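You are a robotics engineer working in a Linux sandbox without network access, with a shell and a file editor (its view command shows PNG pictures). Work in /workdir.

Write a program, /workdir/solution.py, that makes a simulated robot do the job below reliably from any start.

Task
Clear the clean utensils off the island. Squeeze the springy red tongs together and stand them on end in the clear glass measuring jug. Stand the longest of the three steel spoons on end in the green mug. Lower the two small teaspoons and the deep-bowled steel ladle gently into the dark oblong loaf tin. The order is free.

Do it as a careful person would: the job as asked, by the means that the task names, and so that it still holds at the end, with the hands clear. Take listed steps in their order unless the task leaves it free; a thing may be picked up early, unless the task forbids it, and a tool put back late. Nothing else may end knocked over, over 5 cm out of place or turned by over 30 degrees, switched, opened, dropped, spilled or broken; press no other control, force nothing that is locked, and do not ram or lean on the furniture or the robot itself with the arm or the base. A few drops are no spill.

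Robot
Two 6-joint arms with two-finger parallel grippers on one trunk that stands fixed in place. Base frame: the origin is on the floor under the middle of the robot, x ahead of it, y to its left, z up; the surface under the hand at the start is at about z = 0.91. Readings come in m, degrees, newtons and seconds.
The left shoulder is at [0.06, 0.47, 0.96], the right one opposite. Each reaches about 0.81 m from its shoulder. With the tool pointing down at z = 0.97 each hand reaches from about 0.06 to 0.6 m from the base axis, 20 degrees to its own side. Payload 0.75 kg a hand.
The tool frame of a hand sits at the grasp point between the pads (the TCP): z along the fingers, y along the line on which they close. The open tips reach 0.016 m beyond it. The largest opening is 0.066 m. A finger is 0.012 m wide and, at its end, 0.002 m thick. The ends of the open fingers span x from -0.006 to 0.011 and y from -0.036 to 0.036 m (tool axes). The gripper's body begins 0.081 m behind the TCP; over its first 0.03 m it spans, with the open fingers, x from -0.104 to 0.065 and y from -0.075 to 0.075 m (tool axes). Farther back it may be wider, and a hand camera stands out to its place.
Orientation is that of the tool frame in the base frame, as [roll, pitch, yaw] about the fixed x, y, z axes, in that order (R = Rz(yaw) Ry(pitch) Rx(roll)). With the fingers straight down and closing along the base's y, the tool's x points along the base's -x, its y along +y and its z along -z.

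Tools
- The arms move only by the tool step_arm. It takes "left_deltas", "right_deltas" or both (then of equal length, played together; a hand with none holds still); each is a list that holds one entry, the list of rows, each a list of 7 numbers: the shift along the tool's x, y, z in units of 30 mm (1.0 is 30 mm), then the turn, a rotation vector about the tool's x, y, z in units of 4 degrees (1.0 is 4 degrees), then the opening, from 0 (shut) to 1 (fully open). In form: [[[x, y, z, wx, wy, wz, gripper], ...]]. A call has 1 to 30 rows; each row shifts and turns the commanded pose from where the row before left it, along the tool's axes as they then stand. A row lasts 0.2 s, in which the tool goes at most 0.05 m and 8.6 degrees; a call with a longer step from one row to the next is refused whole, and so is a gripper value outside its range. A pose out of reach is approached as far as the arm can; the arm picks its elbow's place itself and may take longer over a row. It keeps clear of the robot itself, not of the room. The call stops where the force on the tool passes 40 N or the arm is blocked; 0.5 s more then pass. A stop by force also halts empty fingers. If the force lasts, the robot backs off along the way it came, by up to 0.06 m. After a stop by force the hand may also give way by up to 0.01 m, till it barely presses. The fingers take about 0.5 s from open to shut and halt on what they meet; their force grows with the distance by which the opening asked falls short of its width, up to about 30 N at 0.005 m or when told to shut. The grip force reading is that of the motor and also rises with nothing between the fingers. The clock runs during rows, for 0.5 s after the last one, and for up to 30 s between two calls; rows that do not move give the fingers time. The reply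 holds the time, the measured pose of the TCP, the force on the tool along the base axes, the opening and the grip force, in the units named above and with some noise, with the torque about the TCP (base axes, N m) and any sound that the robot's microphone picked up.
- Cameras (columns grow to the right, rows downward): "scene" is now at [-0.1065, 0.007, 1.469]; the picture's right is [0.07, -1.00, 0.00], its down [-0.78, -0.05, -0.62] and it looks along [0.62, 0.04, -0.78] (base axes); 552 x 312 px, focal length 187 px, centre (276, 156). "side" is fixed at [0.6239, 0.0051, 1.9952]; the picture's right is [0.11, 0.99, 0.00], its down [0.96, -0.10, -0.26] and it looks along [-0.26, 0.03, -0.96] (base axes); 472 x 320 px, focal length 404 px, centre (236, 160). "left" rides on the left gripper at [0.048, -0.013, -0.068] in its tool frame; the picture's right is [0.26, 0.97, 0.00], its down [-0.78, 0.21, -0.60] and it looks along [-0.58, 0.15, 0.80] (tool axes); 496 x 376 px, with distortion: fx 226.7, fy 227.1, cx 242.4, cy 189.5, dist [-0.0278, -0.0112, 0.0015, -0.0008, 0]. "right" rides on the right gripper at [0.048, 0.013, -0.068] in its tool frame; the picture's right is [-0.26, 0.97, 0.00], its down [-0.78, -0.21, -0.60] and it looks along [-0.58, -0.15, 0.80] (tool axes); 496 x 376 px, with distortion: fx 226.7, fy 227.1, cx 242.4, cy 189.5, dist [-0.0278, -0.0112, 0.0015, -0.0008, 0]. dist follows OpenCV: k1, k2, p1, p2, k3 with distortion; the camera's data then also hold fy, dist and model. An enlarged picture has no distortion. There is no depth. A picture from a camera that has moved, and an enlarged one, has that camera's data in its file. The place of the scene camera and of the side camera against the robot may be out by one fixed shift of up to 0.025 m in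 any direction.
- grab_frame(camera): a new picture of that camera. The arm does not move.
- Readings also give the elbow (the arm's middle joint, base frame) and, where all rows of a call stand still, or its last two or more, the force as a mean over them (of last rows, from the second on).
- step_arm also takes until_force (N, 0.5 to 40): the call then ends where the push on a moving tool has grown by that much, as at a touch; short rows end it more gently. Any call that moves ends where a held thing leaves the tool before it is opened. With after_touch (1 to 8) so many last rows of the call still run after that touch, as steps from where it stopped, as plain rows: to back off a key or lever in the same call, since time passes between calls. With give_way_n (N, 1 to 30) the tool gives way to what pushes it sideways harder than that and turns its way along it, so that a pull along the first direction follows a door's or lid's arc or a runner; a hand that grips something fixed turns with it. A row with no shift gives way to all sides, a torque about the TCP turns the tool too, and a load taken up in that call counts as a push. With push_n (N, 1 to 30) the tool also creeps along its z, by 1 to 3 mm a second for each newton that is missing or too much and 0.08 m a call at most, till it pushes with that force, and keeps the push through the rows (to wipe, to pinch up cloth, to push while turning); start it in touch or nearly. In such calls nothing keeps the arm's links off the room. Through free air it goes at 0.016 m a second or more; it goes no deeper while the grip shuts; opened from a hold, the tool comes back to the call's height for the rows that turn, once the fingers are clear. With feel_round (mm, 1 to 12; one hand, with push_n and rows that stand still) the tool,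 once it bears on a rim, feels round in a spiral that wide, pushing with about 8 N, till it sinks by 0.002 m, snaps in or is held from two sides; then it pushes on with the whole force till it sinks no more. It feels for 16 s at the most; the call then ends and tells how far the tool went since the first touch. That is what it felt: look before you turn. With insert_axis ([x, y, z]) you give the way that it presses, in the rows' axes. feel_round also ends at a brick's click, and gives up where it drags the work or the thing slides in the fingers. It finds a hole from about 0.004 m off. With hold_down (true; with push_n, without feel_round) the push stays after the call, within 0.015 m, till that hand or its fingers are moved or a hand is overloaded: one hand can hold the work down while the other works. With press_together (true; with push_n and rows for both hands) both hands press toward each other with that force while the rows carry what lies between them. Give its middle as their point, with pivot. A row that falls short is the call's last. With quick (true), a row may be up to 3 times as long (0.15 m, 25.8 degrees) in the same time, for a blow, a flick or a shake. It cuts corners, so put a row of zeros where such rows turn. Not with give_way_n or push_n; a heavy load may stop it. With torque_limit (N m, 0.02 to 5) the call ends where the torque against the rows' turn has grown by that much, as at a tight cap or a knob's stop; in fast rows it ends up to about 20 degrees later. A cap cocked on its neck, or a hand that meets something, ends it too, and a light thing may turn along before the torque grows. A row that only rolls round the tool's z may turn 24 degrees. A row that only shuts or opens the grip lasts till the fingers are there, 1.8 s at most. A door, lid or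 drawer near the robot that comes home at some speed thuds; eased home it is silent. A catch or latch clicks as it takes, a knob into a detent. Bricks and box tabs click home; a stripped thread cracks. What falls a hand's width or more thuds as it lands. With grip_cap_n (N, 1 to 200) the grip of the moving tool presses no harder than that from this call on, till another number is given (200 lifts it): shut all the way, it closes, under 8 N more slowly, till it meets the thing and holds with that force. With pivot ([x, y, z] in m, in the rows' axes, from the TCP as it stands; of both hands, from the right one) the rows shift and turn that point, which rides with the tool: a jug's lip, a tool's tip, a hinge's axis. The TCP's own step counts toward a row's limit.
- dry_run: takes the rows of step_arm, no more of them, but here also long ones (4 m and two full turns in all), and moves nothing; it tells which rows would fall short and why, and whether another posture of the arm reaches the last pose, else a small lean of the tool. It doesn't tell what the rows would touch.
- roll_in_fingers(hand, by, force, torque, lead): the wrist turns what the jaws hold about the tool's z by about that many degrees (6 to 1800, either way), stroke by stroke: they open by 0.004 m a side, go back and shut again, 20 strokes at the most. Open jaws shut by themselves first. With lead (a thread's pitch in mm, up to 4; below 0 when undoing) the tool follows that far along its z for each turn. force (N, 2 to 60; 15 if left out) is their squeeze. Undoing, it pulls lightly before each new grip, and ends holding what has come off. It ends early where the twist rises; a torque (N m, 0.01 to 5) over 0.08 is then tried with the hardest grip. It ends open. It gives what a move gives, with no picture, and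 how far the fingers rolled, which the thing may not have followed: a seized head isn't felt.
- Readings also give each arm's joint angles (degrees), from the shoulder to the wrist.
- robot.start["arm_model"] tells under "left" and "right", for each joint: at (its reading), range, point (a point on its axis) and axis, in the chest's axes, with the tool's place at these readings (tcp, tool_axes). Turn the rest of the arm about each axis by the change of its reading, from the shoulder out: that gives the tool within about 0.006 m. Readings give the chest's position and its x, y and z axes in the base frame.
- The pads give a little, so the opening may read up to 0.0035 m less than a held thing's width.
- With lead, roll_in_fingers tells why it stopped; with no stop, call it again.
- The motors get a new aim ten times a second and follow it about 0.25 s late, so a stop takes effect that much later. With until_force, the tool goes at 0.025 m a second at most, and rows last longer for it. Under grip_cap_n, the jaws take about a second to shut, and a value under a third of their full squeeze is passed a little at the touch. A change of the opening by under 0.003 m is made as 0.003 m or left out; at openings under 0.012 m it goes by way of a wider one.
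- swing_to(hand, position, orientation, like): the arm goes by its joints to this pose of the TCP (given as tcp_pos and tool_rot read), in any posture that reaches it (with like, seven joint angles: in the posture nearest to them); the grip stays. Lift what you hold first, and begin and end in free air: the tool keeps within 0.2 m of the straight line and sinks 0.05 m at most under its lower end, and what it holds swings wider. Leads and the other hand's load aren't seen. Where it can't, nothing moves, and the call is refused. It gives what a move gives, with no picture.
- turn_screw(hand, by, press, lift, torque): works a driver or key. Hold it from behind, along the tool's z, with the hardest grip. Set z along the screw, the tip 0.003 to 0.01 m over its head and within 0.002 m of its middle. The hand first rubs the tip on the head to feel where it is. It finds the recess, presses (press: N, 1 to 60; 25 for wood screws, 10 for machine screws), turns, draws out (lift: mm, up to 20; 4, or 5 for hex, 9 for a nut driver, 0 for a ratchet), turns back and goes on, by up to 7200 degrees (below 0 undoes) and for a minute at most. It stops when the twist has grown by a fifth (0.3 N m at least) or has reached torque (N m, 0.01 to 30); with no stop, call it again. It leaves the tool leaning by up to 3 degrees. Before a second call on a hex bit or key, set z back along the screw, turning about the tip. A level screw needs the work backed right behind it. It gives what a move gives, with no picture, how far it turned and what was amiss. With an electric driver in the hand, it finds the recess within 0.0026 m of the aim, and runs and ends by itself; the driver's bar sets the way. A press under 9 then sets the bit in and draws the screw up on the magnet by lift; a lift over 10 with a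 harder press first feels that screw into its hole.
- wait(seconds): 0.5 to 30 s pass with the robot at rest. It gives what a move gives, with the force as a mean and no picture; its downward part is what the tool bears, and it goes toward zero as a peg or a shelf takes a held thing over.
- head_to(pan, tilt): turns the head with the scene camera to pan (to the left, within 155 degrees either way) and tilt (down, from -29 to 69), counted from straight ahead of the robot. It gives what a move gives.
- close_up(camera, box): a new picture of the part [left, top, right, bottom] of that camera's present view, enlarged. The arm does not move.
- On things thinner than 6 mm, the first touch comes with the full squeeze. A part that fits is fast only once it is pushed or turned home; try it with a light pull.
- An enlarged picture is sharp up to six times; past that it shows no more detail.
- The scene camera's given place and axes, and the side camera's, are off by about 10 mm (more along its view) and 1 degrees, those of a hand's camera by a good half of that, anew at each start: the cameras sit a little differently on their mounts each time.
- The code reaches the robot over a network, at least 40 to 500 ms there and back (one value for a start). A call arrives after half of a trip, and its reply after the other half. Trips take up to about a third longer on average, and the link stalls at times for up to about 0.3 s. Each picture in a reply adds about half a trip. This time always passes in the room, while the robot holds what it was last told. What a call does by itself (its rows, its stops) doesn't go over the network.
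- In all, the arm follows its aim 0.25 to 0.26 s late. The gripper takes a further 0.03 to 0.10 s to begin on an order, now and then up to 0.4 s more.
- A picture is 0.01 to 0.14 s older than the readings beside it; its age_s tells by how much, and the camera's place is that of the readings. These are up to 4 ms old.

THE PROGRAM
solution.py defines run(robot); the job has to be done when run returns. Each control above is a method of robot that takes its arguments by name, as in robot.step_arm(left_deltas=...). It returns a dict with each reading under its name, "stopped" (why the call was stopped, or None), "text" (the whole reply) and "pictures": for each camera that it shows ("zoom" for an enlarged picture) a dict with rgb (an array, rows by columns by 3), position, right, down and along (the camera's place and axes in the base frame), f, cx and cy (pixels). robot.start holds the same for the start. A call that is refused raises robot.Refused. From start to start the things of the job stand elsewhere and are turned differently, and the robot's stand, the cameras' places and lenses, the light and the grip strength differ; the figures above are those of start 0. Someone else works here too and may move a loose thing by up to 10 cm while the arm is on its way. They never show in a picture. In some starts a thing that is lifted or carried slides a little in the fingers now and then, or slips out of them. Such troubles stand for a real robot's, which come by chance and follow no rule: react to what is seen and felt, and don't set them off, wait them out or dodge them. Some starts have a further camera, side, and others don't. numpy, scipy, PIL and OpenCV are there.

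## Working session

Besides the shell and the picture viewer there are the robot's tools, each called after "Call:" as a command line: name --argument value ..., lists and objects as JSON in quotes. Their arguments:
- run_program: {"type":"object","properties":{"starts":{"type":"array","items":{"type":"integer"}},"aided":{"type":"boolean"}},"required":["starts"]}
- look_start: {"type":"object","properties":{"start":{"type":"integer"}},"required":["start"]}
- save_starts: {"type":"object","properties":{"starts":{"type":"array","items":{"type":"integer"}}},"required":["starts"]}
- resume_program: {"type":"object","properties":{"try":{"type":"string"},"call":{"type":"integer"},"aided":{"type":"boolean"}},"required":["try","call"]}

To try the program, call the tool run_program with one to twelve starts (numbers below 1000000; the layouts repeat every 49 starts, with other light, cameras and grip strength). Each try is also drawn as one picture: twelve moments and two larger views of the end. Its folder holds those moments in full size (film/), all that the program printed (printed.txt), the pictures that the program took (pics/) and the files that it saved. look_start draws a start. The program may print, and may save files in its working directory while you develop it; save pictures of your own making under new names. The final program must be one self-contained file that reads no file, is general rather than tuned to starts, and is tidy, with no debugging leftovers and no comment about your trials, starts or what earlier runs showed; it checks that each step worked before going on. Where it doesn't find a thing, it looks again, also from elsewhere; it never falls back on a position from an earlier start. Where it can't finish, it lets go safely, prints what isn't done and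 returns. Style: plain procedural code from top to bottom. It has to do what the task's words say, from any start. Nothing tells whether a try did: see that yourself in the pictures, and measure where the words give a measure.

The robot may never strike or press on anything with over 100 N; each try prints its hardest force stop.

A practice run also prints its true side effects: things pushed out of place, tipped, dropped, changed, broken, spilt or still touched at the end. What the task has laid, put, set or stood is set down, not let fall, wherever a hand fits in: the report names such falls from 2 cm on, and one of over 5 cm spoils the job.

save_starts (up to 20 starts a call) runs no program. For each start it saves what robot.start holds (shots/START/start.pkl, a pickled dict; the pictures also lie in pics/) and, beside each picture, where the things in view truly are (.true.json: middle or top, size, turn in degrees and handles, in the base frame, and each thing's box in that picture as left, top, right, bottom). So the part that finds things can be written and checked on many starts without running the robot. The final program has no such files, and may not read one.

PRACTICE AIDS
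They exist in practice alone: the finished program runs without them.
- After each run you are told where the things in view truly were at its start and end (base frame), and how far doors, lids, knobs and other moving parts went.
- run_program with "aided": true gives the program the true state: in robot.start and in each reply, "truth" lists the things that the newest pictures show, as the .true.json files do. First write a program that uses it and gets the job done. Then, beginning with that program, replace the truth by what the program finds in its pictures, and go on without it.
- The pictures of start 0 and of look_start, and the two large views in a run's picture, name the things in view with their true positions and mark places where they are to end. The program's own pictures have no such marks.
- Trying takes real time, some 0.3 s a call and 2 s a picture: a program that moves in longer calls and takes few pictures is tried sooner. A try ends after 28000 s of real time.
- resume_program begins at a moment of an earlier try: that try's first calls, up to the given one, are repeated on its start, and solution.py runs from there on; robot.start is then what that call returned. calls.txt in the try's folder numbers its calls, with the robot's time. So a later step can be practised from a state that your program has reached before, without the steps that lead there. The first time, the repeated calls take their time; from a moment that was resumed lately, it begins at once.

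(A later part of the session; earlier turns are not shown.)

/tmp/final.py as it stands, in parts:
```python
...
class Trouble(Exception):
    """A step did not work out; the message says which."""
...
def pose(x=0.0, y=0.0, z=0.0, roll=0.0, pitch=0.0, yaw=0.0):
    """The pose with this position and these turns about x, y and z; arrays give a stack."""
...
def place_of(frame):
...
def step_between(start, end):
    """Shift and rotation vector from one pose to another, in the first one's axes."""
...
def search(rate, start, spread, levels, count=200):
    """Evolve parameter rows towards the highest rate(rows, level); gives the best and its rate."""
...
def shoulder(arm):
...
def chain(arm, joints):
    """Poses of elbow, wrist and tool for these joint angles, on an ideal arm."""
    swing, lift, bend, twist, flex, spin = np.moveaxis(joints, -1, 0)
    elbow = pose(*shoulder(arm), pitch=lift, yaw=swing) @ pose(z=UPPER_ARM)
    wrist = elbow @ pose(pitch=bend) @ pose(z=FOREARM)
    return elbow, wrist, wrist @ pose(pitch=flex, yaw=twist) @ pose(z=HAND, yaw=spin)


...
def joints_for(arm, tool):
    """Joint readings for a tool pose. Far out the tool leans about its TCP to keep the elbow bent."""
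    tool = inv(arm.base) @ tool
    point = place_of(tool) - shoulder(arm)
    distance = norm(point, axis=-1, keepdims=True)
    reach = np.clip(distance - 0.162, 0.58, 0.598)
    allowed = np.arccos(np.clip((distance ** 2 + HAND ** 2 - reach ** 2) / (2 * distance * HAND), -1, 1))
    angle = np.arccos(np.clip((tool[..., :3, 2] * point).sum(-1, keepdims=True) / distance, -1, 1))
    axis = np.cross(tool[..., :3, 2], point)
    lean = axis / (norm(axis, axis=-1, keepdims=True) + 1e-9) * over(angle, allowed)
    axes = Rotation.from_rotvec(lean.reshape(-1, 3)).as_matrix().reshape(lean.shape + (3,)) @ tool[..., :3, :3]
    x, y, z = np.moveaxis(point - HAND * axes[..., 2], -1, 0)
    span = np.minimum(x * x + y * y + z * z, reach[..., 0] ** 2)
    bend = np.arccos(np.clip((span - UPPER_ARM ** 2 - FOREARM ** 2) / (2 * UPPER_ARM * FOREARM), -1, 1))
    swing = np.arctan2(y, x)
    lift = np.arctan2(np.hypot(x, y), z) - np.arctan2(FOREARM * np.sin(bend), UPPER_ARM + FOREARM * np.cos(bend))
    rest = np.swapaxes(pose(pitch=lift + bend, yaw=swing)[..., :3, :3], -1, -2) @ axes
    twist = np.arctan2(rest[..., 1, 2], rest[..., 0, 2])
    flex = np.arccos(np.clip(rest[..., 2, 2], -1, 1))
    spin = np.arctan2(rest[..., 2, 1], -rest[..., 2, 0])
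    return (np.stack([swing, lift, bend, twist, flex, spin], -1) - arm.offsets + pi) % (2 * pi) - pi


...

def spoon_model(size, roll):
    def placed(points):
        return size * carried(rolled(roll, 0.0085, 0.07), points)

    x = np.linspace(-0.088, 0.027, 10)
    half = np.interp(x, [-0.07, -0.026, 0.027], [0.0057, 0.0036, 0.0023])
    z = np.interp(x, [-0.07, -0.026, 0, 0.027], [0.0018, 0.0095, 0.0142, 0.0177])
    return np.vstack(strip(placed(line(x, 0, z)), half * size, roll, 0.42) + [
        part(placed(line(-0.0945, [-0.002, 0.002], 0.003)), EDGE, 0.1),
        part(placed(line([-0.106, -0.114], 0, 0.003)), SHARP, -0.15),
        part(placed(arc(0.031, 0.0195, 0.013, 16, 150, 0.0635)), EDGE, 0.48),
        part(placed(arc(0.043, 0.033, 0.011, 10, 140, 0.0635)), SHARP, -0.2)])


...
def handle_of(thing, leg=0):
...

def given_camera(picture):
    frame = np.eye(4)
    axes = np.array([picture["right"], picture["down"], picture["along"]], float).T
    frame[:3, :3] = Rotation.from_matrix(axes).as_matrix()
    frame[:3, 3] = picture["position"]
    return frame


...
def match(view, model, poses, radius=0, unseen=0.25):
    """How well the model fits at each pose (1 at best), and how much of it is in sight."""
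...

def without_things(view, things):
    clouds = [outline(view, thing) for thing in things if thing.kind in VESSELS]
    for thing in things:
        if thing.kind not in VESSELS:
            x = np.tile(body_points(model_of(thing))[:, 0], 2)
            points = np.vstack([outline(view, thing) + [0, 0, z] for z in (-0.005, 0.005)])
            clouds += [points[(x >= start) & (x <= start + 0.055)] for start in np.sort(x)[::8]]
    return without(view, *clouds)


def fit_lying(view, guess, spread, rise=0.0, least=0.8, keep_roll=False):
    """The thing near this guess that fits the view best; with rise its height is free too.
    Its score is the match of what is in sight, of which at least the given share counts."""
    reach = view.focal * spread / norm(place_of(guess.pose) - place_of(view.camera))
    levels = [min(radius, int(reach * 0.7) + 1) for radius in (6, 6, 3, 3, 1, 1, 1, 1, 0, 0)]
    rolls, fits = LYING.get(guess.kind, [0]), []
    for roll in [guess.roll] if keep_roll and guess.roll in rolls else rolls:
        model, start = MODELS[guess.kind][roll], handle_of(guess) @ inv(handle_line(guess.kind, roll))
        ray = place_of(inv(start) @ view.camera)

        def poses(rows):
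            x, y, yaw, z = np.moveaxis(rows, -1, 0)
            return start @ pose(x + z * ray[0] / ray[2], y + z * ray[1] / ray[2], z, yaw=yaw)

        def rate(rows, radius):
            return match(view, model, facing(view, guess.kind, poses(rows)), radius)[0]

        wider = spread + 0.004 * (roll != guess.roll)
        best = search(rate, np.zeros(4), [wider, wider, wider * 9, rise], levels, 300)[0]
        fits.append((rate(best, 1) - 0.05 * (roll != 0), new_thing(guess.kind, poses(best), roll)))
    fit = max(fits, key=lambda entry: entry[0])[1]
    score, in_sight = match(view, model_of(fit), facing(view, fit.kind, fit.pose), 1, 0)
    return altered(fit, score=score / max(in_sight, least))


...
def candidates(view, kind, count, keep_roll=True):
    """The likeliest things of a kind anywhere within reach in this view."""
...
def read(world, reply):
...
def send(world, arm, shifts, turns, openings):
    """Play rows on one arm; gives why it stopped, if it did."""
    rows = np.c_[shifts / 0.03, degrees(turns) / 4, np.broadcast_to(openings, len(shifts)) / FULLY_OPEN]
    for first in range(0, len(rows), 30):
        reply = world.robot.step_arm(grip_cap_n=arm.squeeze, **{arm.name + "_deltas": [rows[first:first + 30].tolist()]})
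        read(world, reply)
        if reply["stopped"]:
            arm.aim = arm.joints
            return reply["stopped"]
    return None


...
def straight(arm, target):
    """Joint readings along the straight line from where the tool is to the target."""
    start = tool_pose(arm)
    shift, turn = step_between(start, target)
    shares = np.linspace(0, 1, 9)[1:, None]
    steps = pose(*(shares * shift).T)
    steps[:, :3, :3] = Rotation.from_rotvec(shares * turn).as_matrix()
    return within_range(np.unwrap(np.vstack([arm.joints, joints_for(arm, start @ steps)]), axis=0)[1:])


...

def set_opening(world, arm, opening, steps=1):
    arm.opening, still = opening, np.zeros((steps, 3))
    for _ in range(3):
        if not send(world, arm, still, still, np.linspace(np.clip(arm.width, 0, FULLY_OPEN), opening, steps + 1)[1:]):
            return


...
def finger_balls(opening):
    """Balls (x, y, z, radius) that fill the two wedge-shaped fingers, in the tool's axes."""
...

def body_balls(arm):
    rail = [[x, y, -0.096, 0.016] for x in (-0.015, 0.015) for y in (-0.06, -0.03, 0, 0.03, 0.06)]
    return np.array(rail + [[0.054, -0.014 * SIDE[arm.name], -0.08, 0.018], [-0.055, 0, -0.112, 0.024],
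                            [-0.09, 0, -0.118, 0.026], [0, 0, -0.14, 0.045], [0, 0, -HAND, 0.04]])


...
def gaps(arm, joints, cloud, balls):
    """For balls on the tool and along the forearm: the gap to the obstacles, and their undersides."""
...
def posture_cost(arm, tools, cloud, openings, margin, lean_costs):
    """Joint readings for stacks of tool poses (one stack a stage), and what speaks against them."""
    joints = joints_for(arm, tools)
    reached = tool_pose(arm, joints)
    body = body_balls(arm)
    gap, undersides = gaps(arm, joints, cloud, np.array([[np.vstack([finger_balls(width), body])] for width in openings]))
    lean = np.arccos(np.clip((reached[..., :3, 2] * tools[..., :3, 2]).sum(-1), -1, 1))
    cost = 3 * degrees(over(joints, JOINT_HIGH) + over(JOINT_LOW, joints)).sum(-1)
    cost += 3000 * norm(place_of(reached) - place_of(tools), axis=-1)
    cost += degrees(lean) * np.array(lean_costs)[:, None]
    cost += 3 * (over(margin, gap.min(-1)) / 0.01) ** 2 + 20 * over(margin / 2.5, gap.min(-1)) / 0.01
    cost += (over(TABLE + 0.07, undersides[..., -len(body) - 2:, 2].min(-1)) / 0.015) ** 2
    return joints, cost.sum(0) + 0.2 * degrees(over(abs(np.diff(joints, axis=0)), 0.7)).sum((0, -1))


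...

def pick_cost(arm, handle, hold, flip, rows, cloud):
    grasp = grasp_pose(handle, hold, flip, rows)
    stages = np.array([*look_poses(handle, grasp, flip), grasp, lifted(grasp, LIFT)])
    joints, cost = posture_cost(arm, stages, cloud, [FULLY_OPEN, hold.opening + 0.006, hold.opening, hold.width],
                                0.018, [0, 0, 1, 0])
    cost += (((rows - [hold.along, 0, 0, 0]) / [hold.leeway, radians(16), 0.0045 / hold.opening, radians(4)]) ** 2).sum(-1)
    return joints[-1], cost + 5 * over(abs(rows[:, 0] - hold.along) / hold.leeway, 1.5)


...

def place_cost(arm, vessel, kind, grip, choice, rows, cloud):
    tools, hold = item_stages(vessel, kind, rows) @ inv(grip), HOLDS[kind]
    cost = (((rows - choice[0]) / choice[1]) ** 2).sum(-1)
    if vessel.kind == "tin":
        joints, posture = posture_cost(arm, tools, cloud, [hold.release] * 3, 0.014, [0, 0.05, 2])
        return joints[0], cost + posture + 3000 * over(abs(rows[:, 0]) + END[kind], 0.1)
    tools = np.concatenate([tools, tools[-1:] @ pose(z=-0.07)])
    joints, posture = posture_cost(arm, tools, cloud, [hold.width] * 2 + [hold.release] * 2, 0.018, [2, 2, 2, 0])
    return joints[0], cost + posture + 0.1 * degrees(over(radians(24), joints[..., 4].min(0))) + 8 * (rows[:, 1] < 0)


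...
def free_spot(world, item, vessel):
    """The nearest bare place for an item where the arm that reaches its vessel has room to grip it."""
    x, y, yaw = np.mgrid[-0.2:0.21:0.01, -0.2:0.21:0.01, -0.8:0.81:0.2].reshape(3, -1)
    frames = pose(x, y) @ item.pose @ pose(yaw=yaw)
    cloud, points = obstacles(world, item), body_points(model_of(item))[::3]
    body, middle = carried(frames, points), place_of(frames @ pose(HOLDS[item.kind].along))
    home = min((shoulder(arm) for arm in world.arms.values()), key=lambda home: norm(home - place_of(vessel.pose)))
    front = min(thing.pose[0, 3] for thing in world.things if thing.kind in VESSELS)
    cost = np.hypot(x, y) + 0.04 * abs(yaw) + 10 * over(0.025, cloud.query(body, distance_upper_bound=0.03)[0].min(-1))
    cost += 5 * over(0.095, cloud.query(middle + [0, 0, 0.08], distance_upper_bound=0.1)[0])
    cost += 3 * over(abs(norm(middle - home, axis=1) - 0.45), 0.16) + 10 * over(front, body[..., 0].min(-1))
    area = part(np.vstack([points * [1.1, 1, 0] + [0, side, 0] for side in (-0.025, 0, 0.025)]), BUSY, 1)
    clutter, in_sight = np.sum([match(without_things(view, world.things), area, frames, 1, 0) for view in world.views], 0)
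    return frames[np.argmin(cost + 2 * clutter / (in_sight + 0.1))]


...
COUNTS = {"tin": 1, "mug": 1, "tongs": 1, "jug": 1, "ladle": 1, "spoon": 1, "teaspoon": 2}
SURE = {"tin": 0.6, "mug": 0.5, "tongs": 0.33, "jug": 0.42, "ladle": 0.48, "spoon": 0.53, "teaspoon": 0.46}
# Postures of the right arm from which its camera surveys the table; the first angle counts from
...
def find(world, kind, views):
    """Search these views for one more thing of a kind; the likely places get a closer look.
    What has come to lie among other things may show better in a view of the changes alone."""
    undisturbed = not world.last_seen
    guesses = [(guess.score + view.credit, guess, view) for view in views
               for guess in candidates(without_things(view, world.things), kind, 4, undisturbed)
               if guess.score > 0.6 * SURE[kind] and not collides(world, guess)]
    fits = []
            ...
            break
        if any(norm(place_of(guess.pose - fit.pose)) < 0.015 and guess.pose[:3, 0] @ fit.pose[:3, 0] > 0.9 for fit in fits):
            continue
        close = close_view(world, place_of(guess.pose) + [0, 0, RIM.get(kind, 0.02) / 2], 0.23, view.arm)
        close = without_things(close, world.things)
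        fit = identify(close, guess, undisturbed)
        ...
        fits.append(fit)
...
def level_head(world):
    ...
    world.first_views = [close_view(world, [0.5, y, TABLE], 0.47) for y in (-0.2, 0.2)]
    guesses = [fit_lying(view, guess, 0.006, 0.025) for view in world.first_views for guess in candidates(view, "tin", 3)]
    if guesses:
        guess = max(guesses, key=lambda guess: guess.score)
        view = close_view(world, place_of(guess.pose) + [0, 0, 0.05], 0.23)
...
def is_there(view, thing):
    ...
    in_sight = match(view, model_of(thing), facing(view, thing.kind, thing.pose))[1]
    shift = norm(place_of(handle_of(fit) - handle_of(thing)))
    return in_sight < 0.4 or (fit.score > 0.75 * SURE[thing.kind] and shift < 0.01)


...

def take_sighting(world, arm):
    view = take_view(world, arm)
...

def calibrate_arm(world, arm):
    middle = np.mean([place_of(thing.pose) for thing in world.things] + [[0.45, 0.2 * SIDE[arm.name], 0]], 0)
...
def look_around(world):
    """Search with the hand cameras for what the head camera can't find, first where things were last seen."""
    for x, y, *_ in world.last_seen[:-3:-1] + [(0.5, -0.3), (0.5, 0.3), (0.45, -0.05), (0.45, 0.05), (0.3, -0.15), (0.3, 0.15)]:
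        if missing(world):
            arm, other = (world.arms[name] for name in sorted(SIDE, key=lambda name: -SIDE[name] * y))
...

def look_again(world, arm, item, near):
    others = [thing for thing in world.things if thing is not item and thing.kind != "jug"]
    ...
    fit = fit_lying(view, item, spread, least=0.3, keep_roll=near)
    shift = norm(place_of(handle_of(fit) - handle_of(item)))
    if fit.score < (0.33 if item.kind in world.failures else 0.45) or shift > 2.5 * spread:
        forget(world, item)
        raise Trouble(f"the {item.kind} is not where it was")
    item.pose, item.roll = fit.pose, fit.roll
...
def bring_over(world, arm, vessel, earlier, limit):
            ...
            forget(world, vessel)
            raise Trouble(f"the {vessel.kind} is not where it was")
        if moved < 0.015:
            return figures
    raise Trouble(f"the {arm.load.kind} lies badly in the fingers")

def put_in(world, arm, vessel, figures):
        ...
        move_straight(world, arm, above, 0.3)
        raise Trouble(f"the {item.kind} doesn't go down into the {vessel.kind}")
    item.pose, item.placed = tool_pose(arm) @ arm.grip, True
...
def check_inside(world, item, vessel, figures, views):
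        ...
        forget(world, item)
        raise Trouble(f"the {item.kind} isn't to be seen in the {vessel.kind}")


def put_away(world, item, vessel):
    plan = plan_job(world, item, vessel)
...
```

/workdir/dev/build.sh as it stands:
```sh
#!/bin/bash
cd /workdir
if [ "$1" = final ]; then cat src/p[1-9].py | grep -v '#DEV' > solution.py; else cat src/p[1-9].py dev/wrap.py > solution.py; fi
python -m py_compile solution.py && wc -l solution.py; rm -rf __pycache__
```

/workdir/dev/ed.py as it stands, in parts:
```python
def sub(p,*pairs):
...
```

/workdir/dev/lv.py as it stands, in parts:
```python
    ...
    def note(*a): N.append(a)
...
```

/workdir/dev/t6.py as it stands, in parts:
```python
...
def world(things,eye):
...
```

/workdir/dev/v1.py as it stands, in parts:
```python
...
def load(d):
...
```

```bash
cd /workdir && export OMP_NUM_THREADS=1; cp -r src old/src020; python - <<'E'
exec(open('dev/ed.py').read())
def doc(p,*pairs):
    s=open(p).read()
    import re
    for name,text in pairs:
        m=re.search(r'^def %s\(.*\):\n'%name,s,re.M); assert m,name
        s=s[:m.end()]+'    """%s"""\n'%text+s[m.end():]
    open(p,'w').write(s)
doc('src/p1.py',('over','By how much a value exceeds a limit, or 0.'),('between','Rows interpolated between the knots, at fractional row numbers.'),('altered','A copy of a record with some fields changed.'))
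sub('src/p1.py',
('''    swing, lift, bend, twist, flex, spin = np.moveaxis(joints, -1, 0)
    elbow = pose(*shoulder(arm), pitch=lift, yaw=swing)''','''    swing, dip, bend, twist, flex, spin = np.moveaxis(joints, -1, 0)
    elbow = pose(*shoulder(arm), pitch=dip, yaw=swing)'''),
('''    lift = np.arctan2(np.hypot(x, y), z)''','''    dip = np.arctan2(np.hypot(x, y), z)'''),
('''pose(pitch=lift + bend, yaw=swing)''','''pose(pitch=dip + bend, yaw=swing)'''),
('''[swing, lift, bend, twist, flex, spin]''','''[swing, dip, bend, twist, flex, spin]'''))
doc('src/p2.py',('part','Model rows for a run of points that share a cue and a weight.'),
('arc','Points on a level ellipse, up to half_angle degrees either side of the x axis.'),
('spoon_model','The long spoon has size 1; the teaspoons are smaller copies of it.'),
('oblong','Points along the four sides of a level rectangle with these half widths.'),
('given_camera',"The camera's pose as the robot reports it."),
('without_things','The view with these things left out of all fits.'))
sub('src/p2.py',
('def fit_lying(view, guess, spread, rise=0.0,','def fit_lying(view, guess, spread, height_spread=0.0,'),
('with rise its height is free too.','its height can be left free too.'),
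('[wider, wider, wider * 9, rise]','[wider, wider, wider * 9, height_spread]'))
sub('src/p4.py',
('''        reply = world.robot.step_arm(grip_cap_n=arm.squeeze, **{arm.name + "_deltas": [rows[first:first + 30].tolist()]})
''','''        deltas = {arm.name + "_deltas": [rows[first:first + 30].tolist()]}
        reply = world.robot.step_arm(grip_cap_n=arm.squeeze, **deltas)
'''),
('''    shift, turn = step_between(start, target)''','''    way, turn = step_between(start, target)'''),
('''pose(*(shares * shift).T)''','''pose(*(shares * way).T)'''))
doc('src/p4.py',('set_opening','Open or shut the fingers; a stop by force halts them, so the order is repeated then.'))
sub('src/p5.py',
('''    gap, undersides = gaps(arm, joints, cloud, np.array([[np.vstack([finger_balls(width), body])] for width in openings]))
''','''    balls = np.array([[np.vstack([finger_balls(width), body])] for width in openings])
    gap, undersides = gaps(arm, joints, cloud, balls)
'''),
('''    cost += (((rows - [hold.along, 0, 0, 0]) / [hold.leeway, radians(16), 0.0045 / hold.opening, radians(4)]) ** 2).sum(-1)
''','''    leeways = [hold.leeway, radians(16), 0.0045 / hold.opening, radians(4)]
    cost += (((rows - [hold.along, 0, 0, 0]) / leeways) ** 2).sum(-1)
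'''),
('''    clutter, in_sight = np.sum([match(without_things(view, world.things), area, frames, 1, 0) for view in world.views], 0)
''','''    views = [without_things(view, world.things) for view in world.views]
    clutter, in_sight = np.sum([match(view, area, frames, 1, 0) for view in views], 0)
'''))
doc('src/p5.py',('body_balls',"Balls that fill the gripper's body, its camera and the wrist, in the tool's axes."),
('pick_cost','For each row of grasp figures: the joint readings after the lift, and what speaks against it.'),
('place_cost','For each row of placing figures: the joint readings above the vessel, and what speaks against it.'))
sub('src/p6.py',
('''        if any(norm(place_of(guess.pose - fit.pose)) < 0.015 and guess.pose[:3, 0] @ fit.pose[:3, 0] > 0.9 for fit in fits):
''','''        if any(norm(place_of(guess.pose - fit.pose)) < 0.015 and guess.pose[:3, 0] @ fit.pose[:3, 0] > 0.9
               for fit in fits):
'''),
('''    guesses = [fit_lying(view, guess, 0.006, 0.025) for view in world.first_views for guess in candidates(view, "tin", 3)]
''','''    guesses = [fit_lying(view, guess, 0.006, 0.025)
               for view in world.first_views for guess in candidates(view, "tin", 3)]
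'''),
('''    for x, y, *_ in world.last_seen[:-3:-1] + [(0.5, -0.3), (0.5, 0.3), (0.45, -0.05), (0.45, 0.05), (0.3, -0.15), (0.3, 0.15)]:
''','''    spread_out = [(x, side * y) for x, y in ((0.5, 0.3), (0.45, 0.05), (0.3, 0.15)) for side in (-1, 1)]
    for x, y, *_ in world.last_seen[:-3:-1] + spread_out:
'''),
('''    shift = norm(place_of(handle_of(fit) - handle_of(thing)))
    note("there", thing.kind, round(fit.score, 2), round(in_sight, 2), round(shift, 4))  #DEV
    return in_sight < 0.4 or (fit.score > 0.75 * SURE[thing.kind] and shift < 0.01)''',
'''    moved = norm(place_of(handle_of(fit) - handle_of(thing)))
    note("there", thing.kind, round(fit.score, 2), round(in_sight, 2), round(moved, 4))  #DEV
    return in_sight < 0.4 or (fit.score > 0.75 * SURE[thing.kind] and moved < 0.01)'''),
('''SURE = {''','''# The score from which a fit is taken for the thing.
SURE = {'''))
doc('src/p6.py',('take_sighting',"Improve the arm's calibration with what its camera sees of the mapped things."),
('calibrate_arm','Take sightings in postures that bring every joint into play.'),
('forget','Strike a thing off the map, so that it is searched for again.'))
sub('src/p7.py',
('''    shift = norm(place_of(handle_of(fit) - handle_of(item)))''','''    moved = norm(place_of(handle_of(fit) - handle_of(item)))'''),
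('''or shift > 2.5 * spread:''','''or moved > 2.5 * spread:'''),
('''raise Trouble(f"the {item.kind} is not where it was")''','''raise Trouble(f"there is no sign of the {item.kind} at the mapped place")'''),
('''            raise Trouble(f"the {vessel.kind} is not where it was")''','''            raise Trouble(f"there is no sign of the {vessel.kind} at the mapped place")'''),
('''f"the {arm.load.kind} lies badly in the fingers"''','''f"the fingers have a bad hold on the {arm.load.kind}"'''),
('''f"the {item.kind} doesn't go down into the {vessel.kind}"''','''f"the {item.kind} won't go down into the {vessel.kind}"'''),
('''f"the {item.kind} isn't to be seen in the {vessel.kind}"''','''f"there is no sign of the {item.kind} in the {vessel.kind}"'''))
doc('src/p7.py',('look_again',"Correct the item's pose with the hand camera; someone may have moved it meanwhile."),
('put_away','Take one item to its vessel, or first to a better place if it is hard to get at.'),
('set_up','Start the records, take the arms out of the view and aim the head at the island.'),
('run','Map the island, calibrate the arms and put the utensils away one by one.'))
E
cat src/p[1-9].py | grep -v '#DEV' > /tmp/final.py; python dev/lint.py; dev/build.sh
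```

```text
no doc: ['place_of', 'lifted', 'shoulder', 'line', 'tin_model', 'mug_model', 'jug_model', 'new_thing', 'model_of', 'body_points', 'handle_of', 'pixels_of', 'outline', 'is_calibrated', 'read', 'move_straight', 'rise', 'held_model', 'arms_reaching', 'hand_camera', 'without_fingers', 'without_arm', 'retaken', 'of_kind', 'missing', 'check_grip', 'let_go', 'clear_hands']
undefined set()
1512 solution.py
```

Call:
run_program --starts '[97,100,101,102,103,104]' --aided true

```text
start 97: the program ran to its end; ended at 401 s after 233 calls; force stops 0; side effects: none; picture: runs/021_start97/film.png
truly, at the start (base frame, m): tongs middle [0.405, -0.185, 0.925], turned 90.0 degrees; measuring jug top [0.58, -0.08, 0.917], turned -90.0 degrees; spoon middle [0.383, 0.25, 0.919], turned -84.0 degrees; mug top [0.65, 0.148, 0.917], turned -105.0 degrees; teaspoon middle [0.504, 0.19, 0.917], turned 84.0 degrees; loaf tin middle [0.3, -0.08, 0.945], turned -90.0 degrees; teaspoon middle [0.294, 0.243, 0.917], turned 63.0 degrees; sauce ladle middle [0.48, -0.254, 0.94], turned 87.0 degrees; measuring jug middle [0.58, -0.057, 0.969], turned -90.0 degrees; split vanilla pod middle [0.605, 0.229, 0.912], turned -98.0 degrees
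truly, at the end (base frame, m): tongs middle [0.624, -0.077, 1.049], turned -162.0 degrees; measuring jug top [0.58, -0.08, 0.917], turned -90.0 degrees; spoon middle [0.675, 0.137, 0.994], turned 170.0 degrees; mug top [0.649, 0.148, 0.917], turned -106.0 degrees; teaspoon middle [0.321, -0.075, 0.921], turned 87.0 degrees; loaf tin middle [0.301, -0.081, 0.945], turned -90.0 degrees; teaspoon middle [0.288, -0.079, 0.924], turned 89.0 degrees; sauce ladle middle [0.299, -0.088, 0.945], turned 90.0 degrees; sugar bowl middle [0.545, 0.45, 0.946], turned -90.0 degrees; baked custard middle [0.56, 0.565, 0.934], turned -60.0 degrees; kitchen torch middle [0.535, 0.669, 0.98], turned -70.0 degrees; kitchen timer dial middle [0.665, 0.53, 0.958], turned to 0.0 degrees (shut 0.0, open 355.0)
truly, parts that move: torch gas knob turns from 0 (shut) to 90 (open) degrees: 0 at the start, 0 to 0 on the way, 0 at the end; kitchen timer dial turns from 0 (shut) to 355 (open) degrees: 0 at the start, 0 to 0 on the way, 0 at the end; torch igniter slides from 0 (shut) to 5 (open) mm: -0 at the start, -0 to -0 on the way, -0 at the end

start 100: the program ran to its end; ended at 448 s after 232 calls; force stops 0; side effects: none; picture: runs/021_start100/film.png
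truly, at the start (base frame, m): tongs middle [0.405, -0.235, 0.925], turned 90.0 degrees; measuring jug top [0.544, -0.131, 0.917], turned 93.0 degrees; spoon middle [0.39, 0.08, 0.919], turned -90.0 degrees; mug top [0.652, 0.092, 0.917], turned -112.0 degrees; teaspoon middle [0.484, 0.065, 0.917], turned 43.0 degrees; loaf tin middle [0.3, -0.13, 0.945], turned -90.0 degrees; teaspoon middle [0.333, 0.183, 0.917], turned -95.0 degrees; sauce ladle middle [0.48, -0.355, 0.94], turned -86.0 degrees; torch gas knob middle [0.525, 0.645, 1.058], turned to 0.0 degrees (shut 0.0, open 90.0); measuring jug middle [0.545, -0.154, 0.969], turned 93.0 degrees; kitchen torch middle [0.535, 0.619, 0.98], turned -70.0 degrees; sugar bowl middle [0.545, 0.4, 0.946], turned -90.0 degrees; baked custard middle [0.56, 0.515, 0.934], turned -60.0 degrees; kitchen timer dial middle [0.665, 0.48, 0.958], turned to 0.0 degrees (shut 0.0, open 355.0); kitchen timer middle [0.665, 0.48, 0.927], turned -100.0 degrees
truly, at the end (base frame, m): tongs middle [0.588, -0.128, 1.049], turned -161.0 degrees; measuring jug top [0.544, -0.131, 0.917], turned 93.0 degrees; spoon middle [0.676, 0.075, 0.994], turned 163.0 degrees; mug top [0.652, 0.092, 0.917], turned -112.0 degrees; teaspoon middle [0.286, -0.115, 0.921], turned 90.0 degrees; loaf tin middle [0.3, -0.13, 0.945], turned -90.0 degrees; teaspoon middle [0.313, -0.12, 0.921], turned -87.0 degrees; sauce ladle middle [0.28, -0.128, 0.943], turned -90.0 degrees; torch gas knob middle [0.525, 0.645, 1.058], turned to 0.0 degrees (shut 0.0, open 90.0); sugar bowl middle [0.545, 0.4, 0.946], turned -90.0 degrees; kitchen torch middle [0.535, 0.619, 0.98], turned -70.0 degrees; baked custard middle [0.56, 0.515, 0.934], turned -60.0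 degrees; kitchen timer dial middle [0.665, 0.48, 0.958], turned to 0.0 degrees (shut 0.0, open 355.0)
truly, parts that move: torch gas knob turns from 0 (shut) to 90 (open) degrees: 0 at the start, 0 to 0 on the way, 0 at the end; kitchen timer dial turns from 0 (shut) to 355 (open) degrees: 0 at the start, 0 to 0 on the way, 0 at the end

start 101: the program ran to its end; ended at 400 s after 232 calls; force stops 0; side effects: none; picture: runs/021_start101/film.png
truly, at the start (base frame, m): tongs middle [0.416, -0.248, 0.925], turned 90.0 degrees; measuring jug top [0.58, -0.13, 0.917], turned -90.0 degrees; spoon middle [0.416, 0.019, 0.919], turned 81.0 degrees; mug top [0.532, 0.074, 0.917], turned -108.0 degrees; teaspoon middle [0.504, 0.205, 0.917], turned -121.0 degrees; loaf tin middle [0.3, -0.13, 0.945], turned -90.0 degrees; teaspoon middle [0.302, 0.209, 0.917], turned -13.0 degrees; sauce ladle middle [0.51, -0.366, 0.94], turned 72.0 degrees; mug middle [0.527, 0.057, 0.957], turned -108.0 degrees; measuring jug middle [0.58, -0.107, 0.969], turned -90.0 degrees; split vanilla pod middle [0.605, 0.179, 0.912], turned -98.0 degrees; ramekin middle [0.668, -0.197, 0.934], turned 12.0 degrees
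truly, at the end (base frame, m): tongs middle [0.624, -0.131, 1.049], turned -168.0 degrees; measuring jug top [0.58, -0.13, 0.917], turned -90.0 degrees; spoon middle [0.546, 0.051, 0.992], turned 122.0 degrees; mug top [0.532, 0.074, 0.917], turned -108.0 degrees; teaspoon middle [0.282, -0.131, 0.921], turned -90.0 degrees; loaf tin middle [0.301, -0.13, 0.945], turned -90.0 degrees; teaspoon middle [0.33, -0.127, 0.921], turned -90.0 degrees; sauce ladle middle [0.308, -0.137, 0.944], turned 91.0 degrees; sugar bowl middle [0.545, 0.4, 0.946], turned -90.0 degrees; kitchen torch middle [0.534, 0.619, 0.98], turned -70.0 degrees; baked custard middle [0.56, 0.515, 0.934], turned -60.0 degrees
truly, parts that move: torch gas knob turns from 0 (shut) to 90 (open) degrees: 0 at the start, 0 to 0 on the way, 0 at the end; kitchen timer dial turns from 0 (shut) to 355 (open) degrees: 0 at the start, 0 to 0 on the way, 0 at the end

start 102: the program ran to its end; ended at 399 s after 231 calls; force stops 0; side effects: none; picture: runs/021_start102/film.png
truly, at the start (base frame, m): tongs middle [0.449, -0.188, 0.925], turned -90.0 degrees; measuring jug top [0.58, -0.08, 0.917], turned -90.0 degrees; spoon middle [0.408, 0.165, 0.919], turned 79.0 degrees; mug top [0.656, 0.088, 0.917], turned 126.0 degrees; teaspoon middle [0.476, 0.163, 0.917], turned -87.0 degrees; loaf tin middle [0.3, -0.08, 0.945], turned -90.0 degrees; teaspoon middle [0.263, 0.142, 0.917], turned -59.0 degrees; sauce ladle middle [0.532, -0.294, 0.94], turned 89.0 degrees; measuring jug middle [0.58, -0.057, 0.969], turned -90.0 degrees; split vanilla pod middle [0.605, 0.229, 0.912], turned -98.0 degrees; mug middle [0.645, 0.102, 0.957], turned 126.0 degrees
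truly, at the end (base frame, m): tongs middle [0.613, -0.055, 1.05], turned -128.0 degrees; measuring jug top [0.58, -0.08, 0.917], turned -90.0 degrees; spoon middle [0.676, 0.071, 0.993], turned 135.0 degrees; mug top [0.656, 0.088, 0.917], turned 126.0 degrees; teaspoon middle [0.32, -0.079, 0.921], turned -89.0 degrees; loaf tin middle [0.302, -0.082, 0.945], turned -90.0 degrees; teaspoon middle [0.29, -0.081, 0.921], turned -91.0 degrees; sauce ladle middle [0.3, -0.087, 0.943], turned 93.0 degrees; sugar bowl middle [0.545, 0.45, 0.946], turned -90.0 degrees; torch gas knob middle [0.525, 0.695, 1.058], turned to 0.0 degrees (shut 0.0, open 90.0); baked custard middle [0.56, 0.565, 0.934], turned -60.0 degrees; kitchen torch middle [0.534, 0.669, 0.98], turned -70.0 degrees
truly, parts that move: torch gas knob turns from 0 (shut) to 90 (open) degrees: 0 at the start, 0 to 0 on the way, 0 at the end; torch igniter slides from 0 (shut) to 5 (open) mm: -0 at the start, -0 to -0 on the way, -0 at the end; kitchen timer dial turns from 0 (shut) to 355 (open) degrees: 0 at the start, 0 to 0 on the way, 0 at the end

start 103: the program ran to its end; ended at 429 s after 252 calls; force stops 0; side effects: none; picture: runs/021_start103/film.png
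truly, at the start (base frame, m): tongs middle [0.437, -0.121, 0.925], turned 84.0 degrees; measuring jug top [0.58, -0.03, 0.917], turned -90.0 degrees; spoon middle [0.38, 0.216, 0.919], turned -85.0 degrees; mug top [0.56, 0.236, 0.917], turned -60.0 degrees; teaspoon middle [0.46, 0.24, 0.917], turned -90.0 degrees; loaf tin middle [0.3, -0.03, 0.945], turned -90.0 degrees; teaspoon middle [0.269, 0.163, 0.917], turned -28.0 degrees; sauce ladle middle [0.525, -0.212, 0.94], turned -90.0 degrees; measuring jug middle [0.58, -0.007, 0.969], turned -90.0 degrees; mug middle [0.569, 0.221, 0.957], turned -60.0 degrees
truly, at the end (base frame, m): tongs middle [0.607, -0.036, 1.053], turned -171.0 degrees; measuring jug top [0.58, -0.03, 0.917], turned -90.0 degrees; spoon middle [0.587, 0.234, 0.992], turned 178.0 degrees; mug top [0.56, 0.236, 0.917], turned -60.0 degrees; teaspoon middle [0.319, -0.034, 0.921], turned -94.0 degrees; loaf tin middle [0.3, -0.03, 0.945], turned -90.0 degrees; teaspoon middle [0.279, -0.047, 0.924], turned -94.0 degrees; sauce ladle middle [0.29, -0.024, 0.943], turned -93.0 degrees; sugar bowl middle [0.545, 0.5, 0.946], turned -90.0 degrees; baked custard middle [0.56, 0.615, 0.934], turned -60.0 degrees; mug middle [0.569, 0.221, 0.957], turned -60.0 degrees; kitchen torch middle [0.535, 0.719, 0.98], turned -70.0 degrees
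truly, parts that move: torch gas knob turns from 0 (shut) to 90 (open) degrees: 0 at the start, 0 to 0 on the way, 0 at the end; kitchen timer dial turns from 0 (shut) to 355 (open) degrees: 0 at the start, 0 to 0 on the way, 0 at the end
Setback: there is no sign of the teaspoon at the mapped place.

start 104: the program ran to its end; ended at 450 s after 228 calls; force stops 0; side effects: none; picture: runs/021_start104/film.png
truly, at the start (base frame, m): tongs middle [0.423, -0.353, 0.925], turned 92.0 degrees; measuring jug top [0.599, -0.115, 0.917], turned -170.0 degrees; spoon middle [0.39, 0.03, 0.919], turned -90.0 degrees; mug top [0.489, 0.051, 0.917], turned -95.0 degrees; teaspoon middle [0.484, 0.175, 0.917], turned 12.0 degrees; loaf tin middle [0.283, -0.176, 0.945], turned 93.0 degrees; teaspoon middle [0.335, 0.093, 0.917], turned -93.0 degrees; sauce ladle middle [0.525, -0.411, 0.94], turned 79.0 degrees; torch gas knob middle [0.525, 0.595, 1.058], turned to 0.0 degrees (shut 0.0, open 90.0); torch igniter middle [0.514, 0.624, 1.03], slid to -0.0 (shut 0.0, open 0.005); kitchen torch middle [0.535, 0.569, 0.98], turned -70.0 degrees; baked custard middle [0.56, 0.465, 0.934], turned -60.0 degrees; sugar bowl middle [0.545, 0.35, 0.946], turned -90.0 degrees; mug middle [0.488, 0.033, 0.957], turned -95.0 degrees; measuring jug middle [0.622, -0.111, 0.969], turned -170.0 degrees; kitchen timer dial middle [0.665, 0.43, 0.958], turned to 0.0 degrees (shut 0.0, open 355.0)
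truly, at the end (base frame, m): tongs middle [0.644, -0.118, 1.049], turned -169.0 degrees; measuring jug top [0.599, -0.115, 0.917], turned -170.0 degrees; spoon middle [0.512, 0.038, 0.993], turned 153.0 degrees; mug top [0.489, 0.051, 0.917], turned -95.0 degrees; teaspoon middle [0.271, -0.159, 0.921], turned -85.0 degrees; loaf tin middle [0.279, -0.178, 0.945], turned 93.0 degrees; teaspoon middle [0.299, -0.175, 0.921], turned -82.0 degrees; sauce ladle middle [0.293, -0.176, 0.942], turned 91.0 degrees; torch gas knob middle [0.525, 0.595, 1.058], turned to 0.0 degrees (shut 0.0, open 90.0); torch igniter middle [0.514, 0.624, 1.03], slid to -0.0 (shut 0.0, open 0.005); kitchen torch middle [0.535, 0.569, 0.98], turned -70.0 degrees; sugar bowl middle [0.545, 0.35, 0.946], turned -90.0 degrees; baked custard middle [0.56, 0.465, 0.934], turned -60.0 degrees
truly, parts that move: torch gas knob turns from 0 (shut) to 90 (open) degrees: 0 at the start, 0 to 0 on the way, 0 at the end; torch igniter slides from 0 (shut) to 5 (open) mm: -0 at the start, -0 to -0 on the way, -0 at the end; kitchen timer dial turns from 0 (shut) to 355 (open) degrees: 0 at the start, 0 to 0 on the way, 0 at the end
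```

```bash
cd /workdir && export OMP_NUM_THREADS=1; python dev/au.py runs/021_*; grep -h STOP runs/021_*/notes.txt | cut -c1-120
```

```text
021_start100 | falls tea 0 tea 0 lad 14 spo 8 ton 3 | 
021_start101 | falls tea 0 tea 0 lad 6 spo 10 ton 3 | 
021_start102 | falls tea 1 tea 1 lad 12 spo 11 ton 2 | 
021_start103 | falls tea 7 tea 0 lad 10 spo 9 ton 0 | 
021_start104 | falls tea 0 tea 0 lad 14 spo 8 ton 4 | loaf tin 5mm@77(teaspoon:set)
021_start97 | falls tea 1 tea 1 lad 5 spo 6 ton 4 | 
```

Call:
run_program --starts '[105,106,107,108,109,110]' --aided true

```text
start 105: the program ran to its end; ended at 449 s after 229 calls; force stops 0; side effects: none; picture: runs/022_start105/film.png
truly, at the start (base frame, m): tongs middle [0.544, -0.191, 0.925], turned 82.0 degrees; measuring jug top [0.68, -0.08, 0.917], turned -90.0 degrees; spoon middle [0.512, 0.105, 0.919], turned -77.0 degrees; mug top [0.669, 0.146, 0.917], turned -72.0 degrees; teaspoon middle [0.597, 0.288, 0.917], turned -134.0 degrees; loaf tin middle [0.389, -0.111, 0.945], turned 89.0 degrees; teaspoon middle [0.391, 0.161, 0.917], turned -75.0 degrees; sauce ladle middle [0.63, -0.28, 0.94], turned 90.0 degrees; torch gas knob middle [0.625, 0.695, 1.058], turned to 0.0 degrees (shut 0.0, open 90.0); sugar bowl middle [0.645, 0.45, 0.946], turned -90.0 degrees; torch igniter middle [0.614, 0.724, 1.03], slid to -0.0 (shut 0.0, open 0.005); kitchen torch middle [0.635, 0.669, 0.98], turned -70.0 degrees; baked custard middle [0.66, 0.565, 0.934], turned -60.0 degrees
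truly, at the end (base frame, m): tongs middle [0.694, -0.092, 1.053], turned 172.0 degrees; measuring jug top [0.68, -0.08, 0.917], turned -90.0 degrees; spoon middle [0.695, 0.138, 0.992], turned 167.0 degrees; mug top [0.669, 0.146, 0.917], turned -72.0 degrees; teaspoon middle [0.413, -0.086, 0.921], turned -100.0 degrees; loaf tin middle [0.388, -0.11, 0.945], turned 90.0 degrees; teaspoon middle [0.371, -0.091, 0.921], turned -94.0 degrees; sauce ladle middle [0.399, -0.114, 0.941], turned 84.0 degrees; sugar bowl middle [0.645, 0.45, 0.946], turned -90.0 degrees; torch gas knob middle [0.625, 0.695, 1.058], turned to 0.0 degrees (shut 0.0, open 90.0)
truly, parts that move: torch gas knob turns from 0 (shut) to 90 (open) degrees: 0 at the start, 0 to 0 on the way, 0 at the end; torch igniter slides from 0 (shut) to 5 (open) mm: -0 at the start, -0 to -0 on the way, -0 at the end; kitchen timer dial turns from 0 (shut) to 355 (open) degrees: 0 at the start, 0 to 0 on the way, 0 at the end

start 106: the program ran to its end; ended at 429 s after 231 calls; force stops 0; side effects: none; picture: runs/022_start106/film.png
truly, at the start (base frame, m): tongs middle [0.405, -0.085, 0.925], turned 90.0 degrees; measuring jug top [0.58, 0.02, 0.917], turned -90.0 degrees; spoon middle [0.417, 0.219, 0.919], turned -91.0 degrees; teaspoon middle [0.486, 0.357, 0.917], turned 178.0 degrees; loaf tin middle [0.292, -0.041, 0.945], turned -89.0 degrees; teaspoon middle [0.304, 0.2, 0.917], turned 111.0 degrees; sauce ladle middle [0.483, -0.245, 0.94], turned 82.0 degrees; mug middle [0.533, 0.239, 0.957], turned 35.0 degrees; measuring jug middle [0.58, 0.043, 0.969], turned -90.0 degrees; split vanilla pod middle [0.605, 0.329, 0.912], turned -98.0 degrees
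truly, at the end (base frame, m): tongs middle [0.601, 0.008, 1.053], turned 169.0 degrees; measuring jug top [0.58, 0.02, 0.917], turned -90.0 degrees; spoon middle [0.544, 0.227, 0.993], turned 175.0 degrees; mug top [0.518, 0.229, 0.917], turned 35.0 degrees; teaspoon middle [0.319, -0.042, 0.921], turned 96.0 degrees; loaf tin middle [0.292, -0.041, 0.945], turned -89.0 degrees; teaspoon middle [0.267, -0.05, 0.921], turned 96.0 degrees; sauce ladle middle [0.28, -0.044, 0.942], turned 97.0 degrees; sugar bowl middle [0.545, 0.55, 0.946], turned -90.0 degrees; mug middle [0.533, 0.239, 0.957], turned 35.0 degrees
truly, parts that move: kitchen timer dial turns from 0 (shut) to 355 (open) degrees: 0 at the start, 0 to 0 on the way, 0 at the end

start 107: the program ran to its end; ended at 440 s after 233 calls; force stops 0; side effects: none; picture: runs/022_start107/film.png
truly, at the start (base frame, m): tongs middle [0.424, -0.078, 0.925], turned 88.0 degrees; measuring jug top [0.58, 0.02, 0.917], turned -90.0 degrees; spoon middle [0.405, 0.261, 0.919], turned -93.0 degrees; mug top [0.658, 0.195, 0.917], turned 152.0 degrees; teaspoon middle [0.459, 0.228, 0.917], turned -89.0 degrees; loaf tin middle [0.3, 0.02, 0.945], turned -90.0 degrees; teaspoon middle [0.314, 0.227, 0.917], turned 68.0 degrees; sauce ladle middle [0.512, -0.183, 0.94], turned -90.0 degrees; measuring jug middle [0.58, 0.043, 0.969], turned -90.0 degrees; mug middle [0.642, 0.203, 0.957], turned 152.0 degrees; split vanilla pod middle [0.605, 0.329, 0.912], turned -98.0 degrees
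truly, at the end (base frame, m): tongs middle [0.604, 0.014, 1.053], turned -173.0 degrees; measuring jug top [0.58, 0.02, 0.917], turned -90.0 degrees; spoon middle [0.685, 0.193, 0.993], turned -178.0 degrees; mug top [0.658, 0.195, 0.917], turned 152.0 degrees; teaspoon middle [0.319, 0.02, 0.921], turned -86.0 degrees; loaf tin middle [0.303, 0.019, 0.945], turned -90.0 degrees; teaspoon middle [0.285, 0.02, 0.921], turned 94.0 degrees; sauce ladle middle [0.287, 0.024, 0.939], turned -94.0 degrees; sugar bowl middle [0.545, 0.55, 0.946], turned -90.0 degrees; torch gas knob middle [0.525, 0.795, 1.058], turned to 0.0 degrees (shut 0.0, open 90.0); baked custard middle [0.56, 0.665, 0.934], turned -60.0 degrees; split vanilla pod middle [0.605, 0.329, 0.912], turned -98.0 degrees
truly, parts that move: torch gas knob turns from 0 (shut) to 90 (open) degrees: 0 at the start, 0 to 0 on the way, 0 at the end; kitchen timer dial turns from 0 (shut) to 355 (open) degrees: 0 at the start, 0 to 0 on the way, 0 at the end

start 108: the program ran to its end; ended at 453 s after 252 calls; force stops 0; side effects: none; picture: runs/022_start108/film.png
truly, at the start (base frame, m): tongs middle [0.456, -0.222, 0.925], turned -88.0 degrees; measuring jug top [0.58, -0.08, 0.917], turned -90.0 degrees; spoon middle [0.39, 0.13, 0.919], turned -90.0 degrees; mug top [0.601, 0.098, 0.917], turned 95.0 degrees; teaspoon middle [0.461, 0.156, 0.917], turned 78.0 degrees; loaf tin middle [0.331, -0.112, 0.945], turned 93.0 degrees; teaspoon middle [0.277, 0.089, 0.917], turned 156.0 degrees; sauce ladle middle [0.53, -0.28, 0.94], turned 90.0 degrees; measuring jug middle [0.58, -0.057, 0.969], turned -90.0 degrees; mug middle [0.599, 0.116, 0.957], turned 95.0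 degrees; split vanilla pod middle [0.605, 0.229, 0.912], turned -98.0 degrees
truly, at the end (base frame, m): tongs middle [0.618, -0.056, 1.049], turned -134.0 degrees; measuring jug top [0.58, -0.08, 0.917], turned -90.0 degrees; spoon middle [0.628, 0.085, 0.995], turned 164.0 degrees; mug top [0.601, 0.098, 0.917], turned 95.0 degrees; teaspoon middle [0.353, -0.106, 0.921], turned -86.0 degrees; loaf tin middle [0.332, -0.112, 0.945], turned 93.0 degrees; teaspoon middle [0.307, -0.106, 0.921], turned -90.0 degrees; sauce ladle middle [0.329, -0.112, 0.944], turned 94.0 degrees; sugar bowl middle [0.545, 0.45, 0.946], turned -90.0 degrees; torch gas knob middle [0.525, 0.695, 1.058], turned to 0.0 degrees (shut 0.0, open 90.0); baked custard middle [0.56, 0.565, 0.934], turned -60.0 degrees; kitchen torch middle [0.534, 0.669, 0.98], turned -70.0 degrees
truly, parts that move: torch gas knob turns from 0 (shut) to 90 (open) degrees: 0 at the start, 0 to 0 on the way, 0 at the end; torch igniter slides from 0 (shut) to 5 (open) mm: -0 at the start, -0 to -0 on the way, -0 at the end; kitchen timer dial turns from 0 (shut) to 355 (open) degrees: 0 at the start, 0 to 0 on the way, 0 at the end

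start 109: the program ran to its end; ended at 370 s after 233 calls; force stops 0; side effects: none; picture: runs/022_start109/film.png
truly, at the start (base frame, m): tongs middle [0.405, -0.185, 0.925], turned 90.0 degrees; measuring jug top [0.569, -0.015, 0.917], turned 177.0 degrees; spoon middle [0.39, 0.13, 0.919], turned -90.0 degrees; mug top [0.518, 0.164, 0.917], turned 13.0 degrees; teaspoon middle [0.393, 0.307, 0.917], turned 89.0 degrees; loaf tin middle [0.287, -0.129, 0.945], turned 82.0 degrees; teaspoon middle [0.259, 0.185, 0.917], turned 92.0 degrees; sauce ladle middle [0.508, -0.299, 0.94], turned -86.0 degrees; mug middle [0.535, 0.168, 0.957], turned 13.0 degrees; measuring jug middle [0.592, -0.016, 0.969], turned 177.0 degrees; split vanilla pod middle [0.605, 0.229, 0.912], turned -98.0 degrees
truly, at the end (base frame, m): tongs middle [0.596, -0.022, 1.053], turned -174.0 degrees; measuring jug top [0.569, -0.015, 0.917], turned 177.0 degrees; spoon middle [0.544, 0.153, 0.994], turned 162.0 degrees; mug top [0.518, 0.164, 0.917], turned 13.0 degrees; teaspoon middle [0.31, -0.126, 0.921], turned -99.0 degrees; loaf tin middle [0.286, -0.129, 0.945], turned 82.0 degrees; teaspoon middle [0.264, -0.117, 0.921], turned -104.0 degrees; sauce ladle middle [0.287, -0.125, 0.944], turned -99.0 degrees; sugar bowl middle [0.545, 0.45, 0.946], turned -90.0 degrees; torch gas knob middle [0.525, 0.695, 1.058], turned to 0.0 degrees (shut 0.0, open 90.0); baked custard middle [0.56, 0.565, 0.934], turned -60.0 degrees; kitchen torch middle [0.534, 0.669, 0.98], turned -70.0 degrees; mug middle [0.535, 0.168, 0.957], turned 13.0 degrees
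truly, parts that move: torch gas knob turns from 0 (shut) to 90 (open) degrees: 0 at the start, 0 to 0 on the way, 0 at the end; kitchen timer dial turns from 0 (shut) to 355 (open) degrees: 0 at the start, 0 to 0 on the way, 0 at the end

start 110: the program ran to its end; ended at 418 s after 235 calls; force stops 0; side effects: none; picture: runs/022_start110/film.png
truly, at the start (base frame, m): tongs middle [0.405, -0.135, 0.925], turned 90.0 degrees; measuring jug top [0.614, 0.023, 0.917], turned -1.0 degrees; spoon middle [0.395, 0.166, 0.919], turned -91.0 degrees; mug top [0.663, 0.135, 0.917], turned 92.0 degrees; teaspoon middle [0.486, 0.263, 0.917], turned -110.0 degrees; loaf tin middle [0.3, -0.119, 0.945], turned -88.0 degrees; teaspoon middle [0.331, 0.297, 0.917], turned 85.0 degrees; sauce ladle middle [0.538, -0.26, 0.94], turned -91.0 degrees; measuring jug middle [0.591, 0.023, 0.969], turned -1.0 degrees; split vanilla pod middle [0.605, 0.279, 0.912], turned -98.0 degrees; mug middle [0.662, 0.153, 0.957], turned 92.0 degrees
truly, at the end (base frame, m): tongs middle [0.63, 0.027, 1.053], turned -130.0 degrees; measuring jug top [0.614, 0.023, 0.917], turned -1.0 degrees; spoon middle [0.689, 0.131, 0.992], turned 172.0 degrees; mug top [0.663, 0.135, 0.917], turned 92.0 degrees; teaspoon middle [0.282, -0.111, 0.921], turned -92.0 degrees; loaf tin middle [0.301, -0.12, 0.945], turned -88.0 degrees; teaspoon middle [0.331, -0.1, 0.921], turned -89.0 degrees; sauce ladle middle [0.305, -0.119, 0.944], turned -87.0 degrees; sugar bowl middle [0.545, 0.5, 0.946], turned -90.0 degrees; baked custard middle [0.56, 0.615, 0.934], turned -60.0 degrees
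truly, parts that move: torch gas knob turns from 0 (shut) to 90 (open) degrees: 0 at the start, 0 to 0 on the way, 0 at the end; kitchen timer dial turns from 0 (shut) to 355 (open) degrees: 0 at the start, 0 to 0 on the way, 0 at the end
```

```bash
cd /workdir && export OMP_NUM_THREADS=1; python dev/au.py runs/022_*; grep -h STOP runs/022_*/notes.txt | cut -c1-120; dev/build.sh final; grep -n -E 'note\(|keep\(|DEV|truth|open\(|pickle' solution.py
```

```text
022_start105 | falls tea 3 tea 14 lad 3 spo 11 ton 0 | 
022_start106 | falls tea 1 tea 1 lad 2 spo 5 ton 0 | 
022_start107 | falls tea 0 tea 1 lad 15 spo 13 ton 0 | loaf tin 4mm@78(teaspoon:set)
022_start108 | falls tea 0 tea 0 lad 0 spo 7 ton 4 | 
022_start109 | falls tea 1 tea 0 lad 0 spo 6 ton 0 | 
022_start110 | falls tea 0 tea 2 lad 0 spo 11 ton 0 | 
1454 solution.py
```

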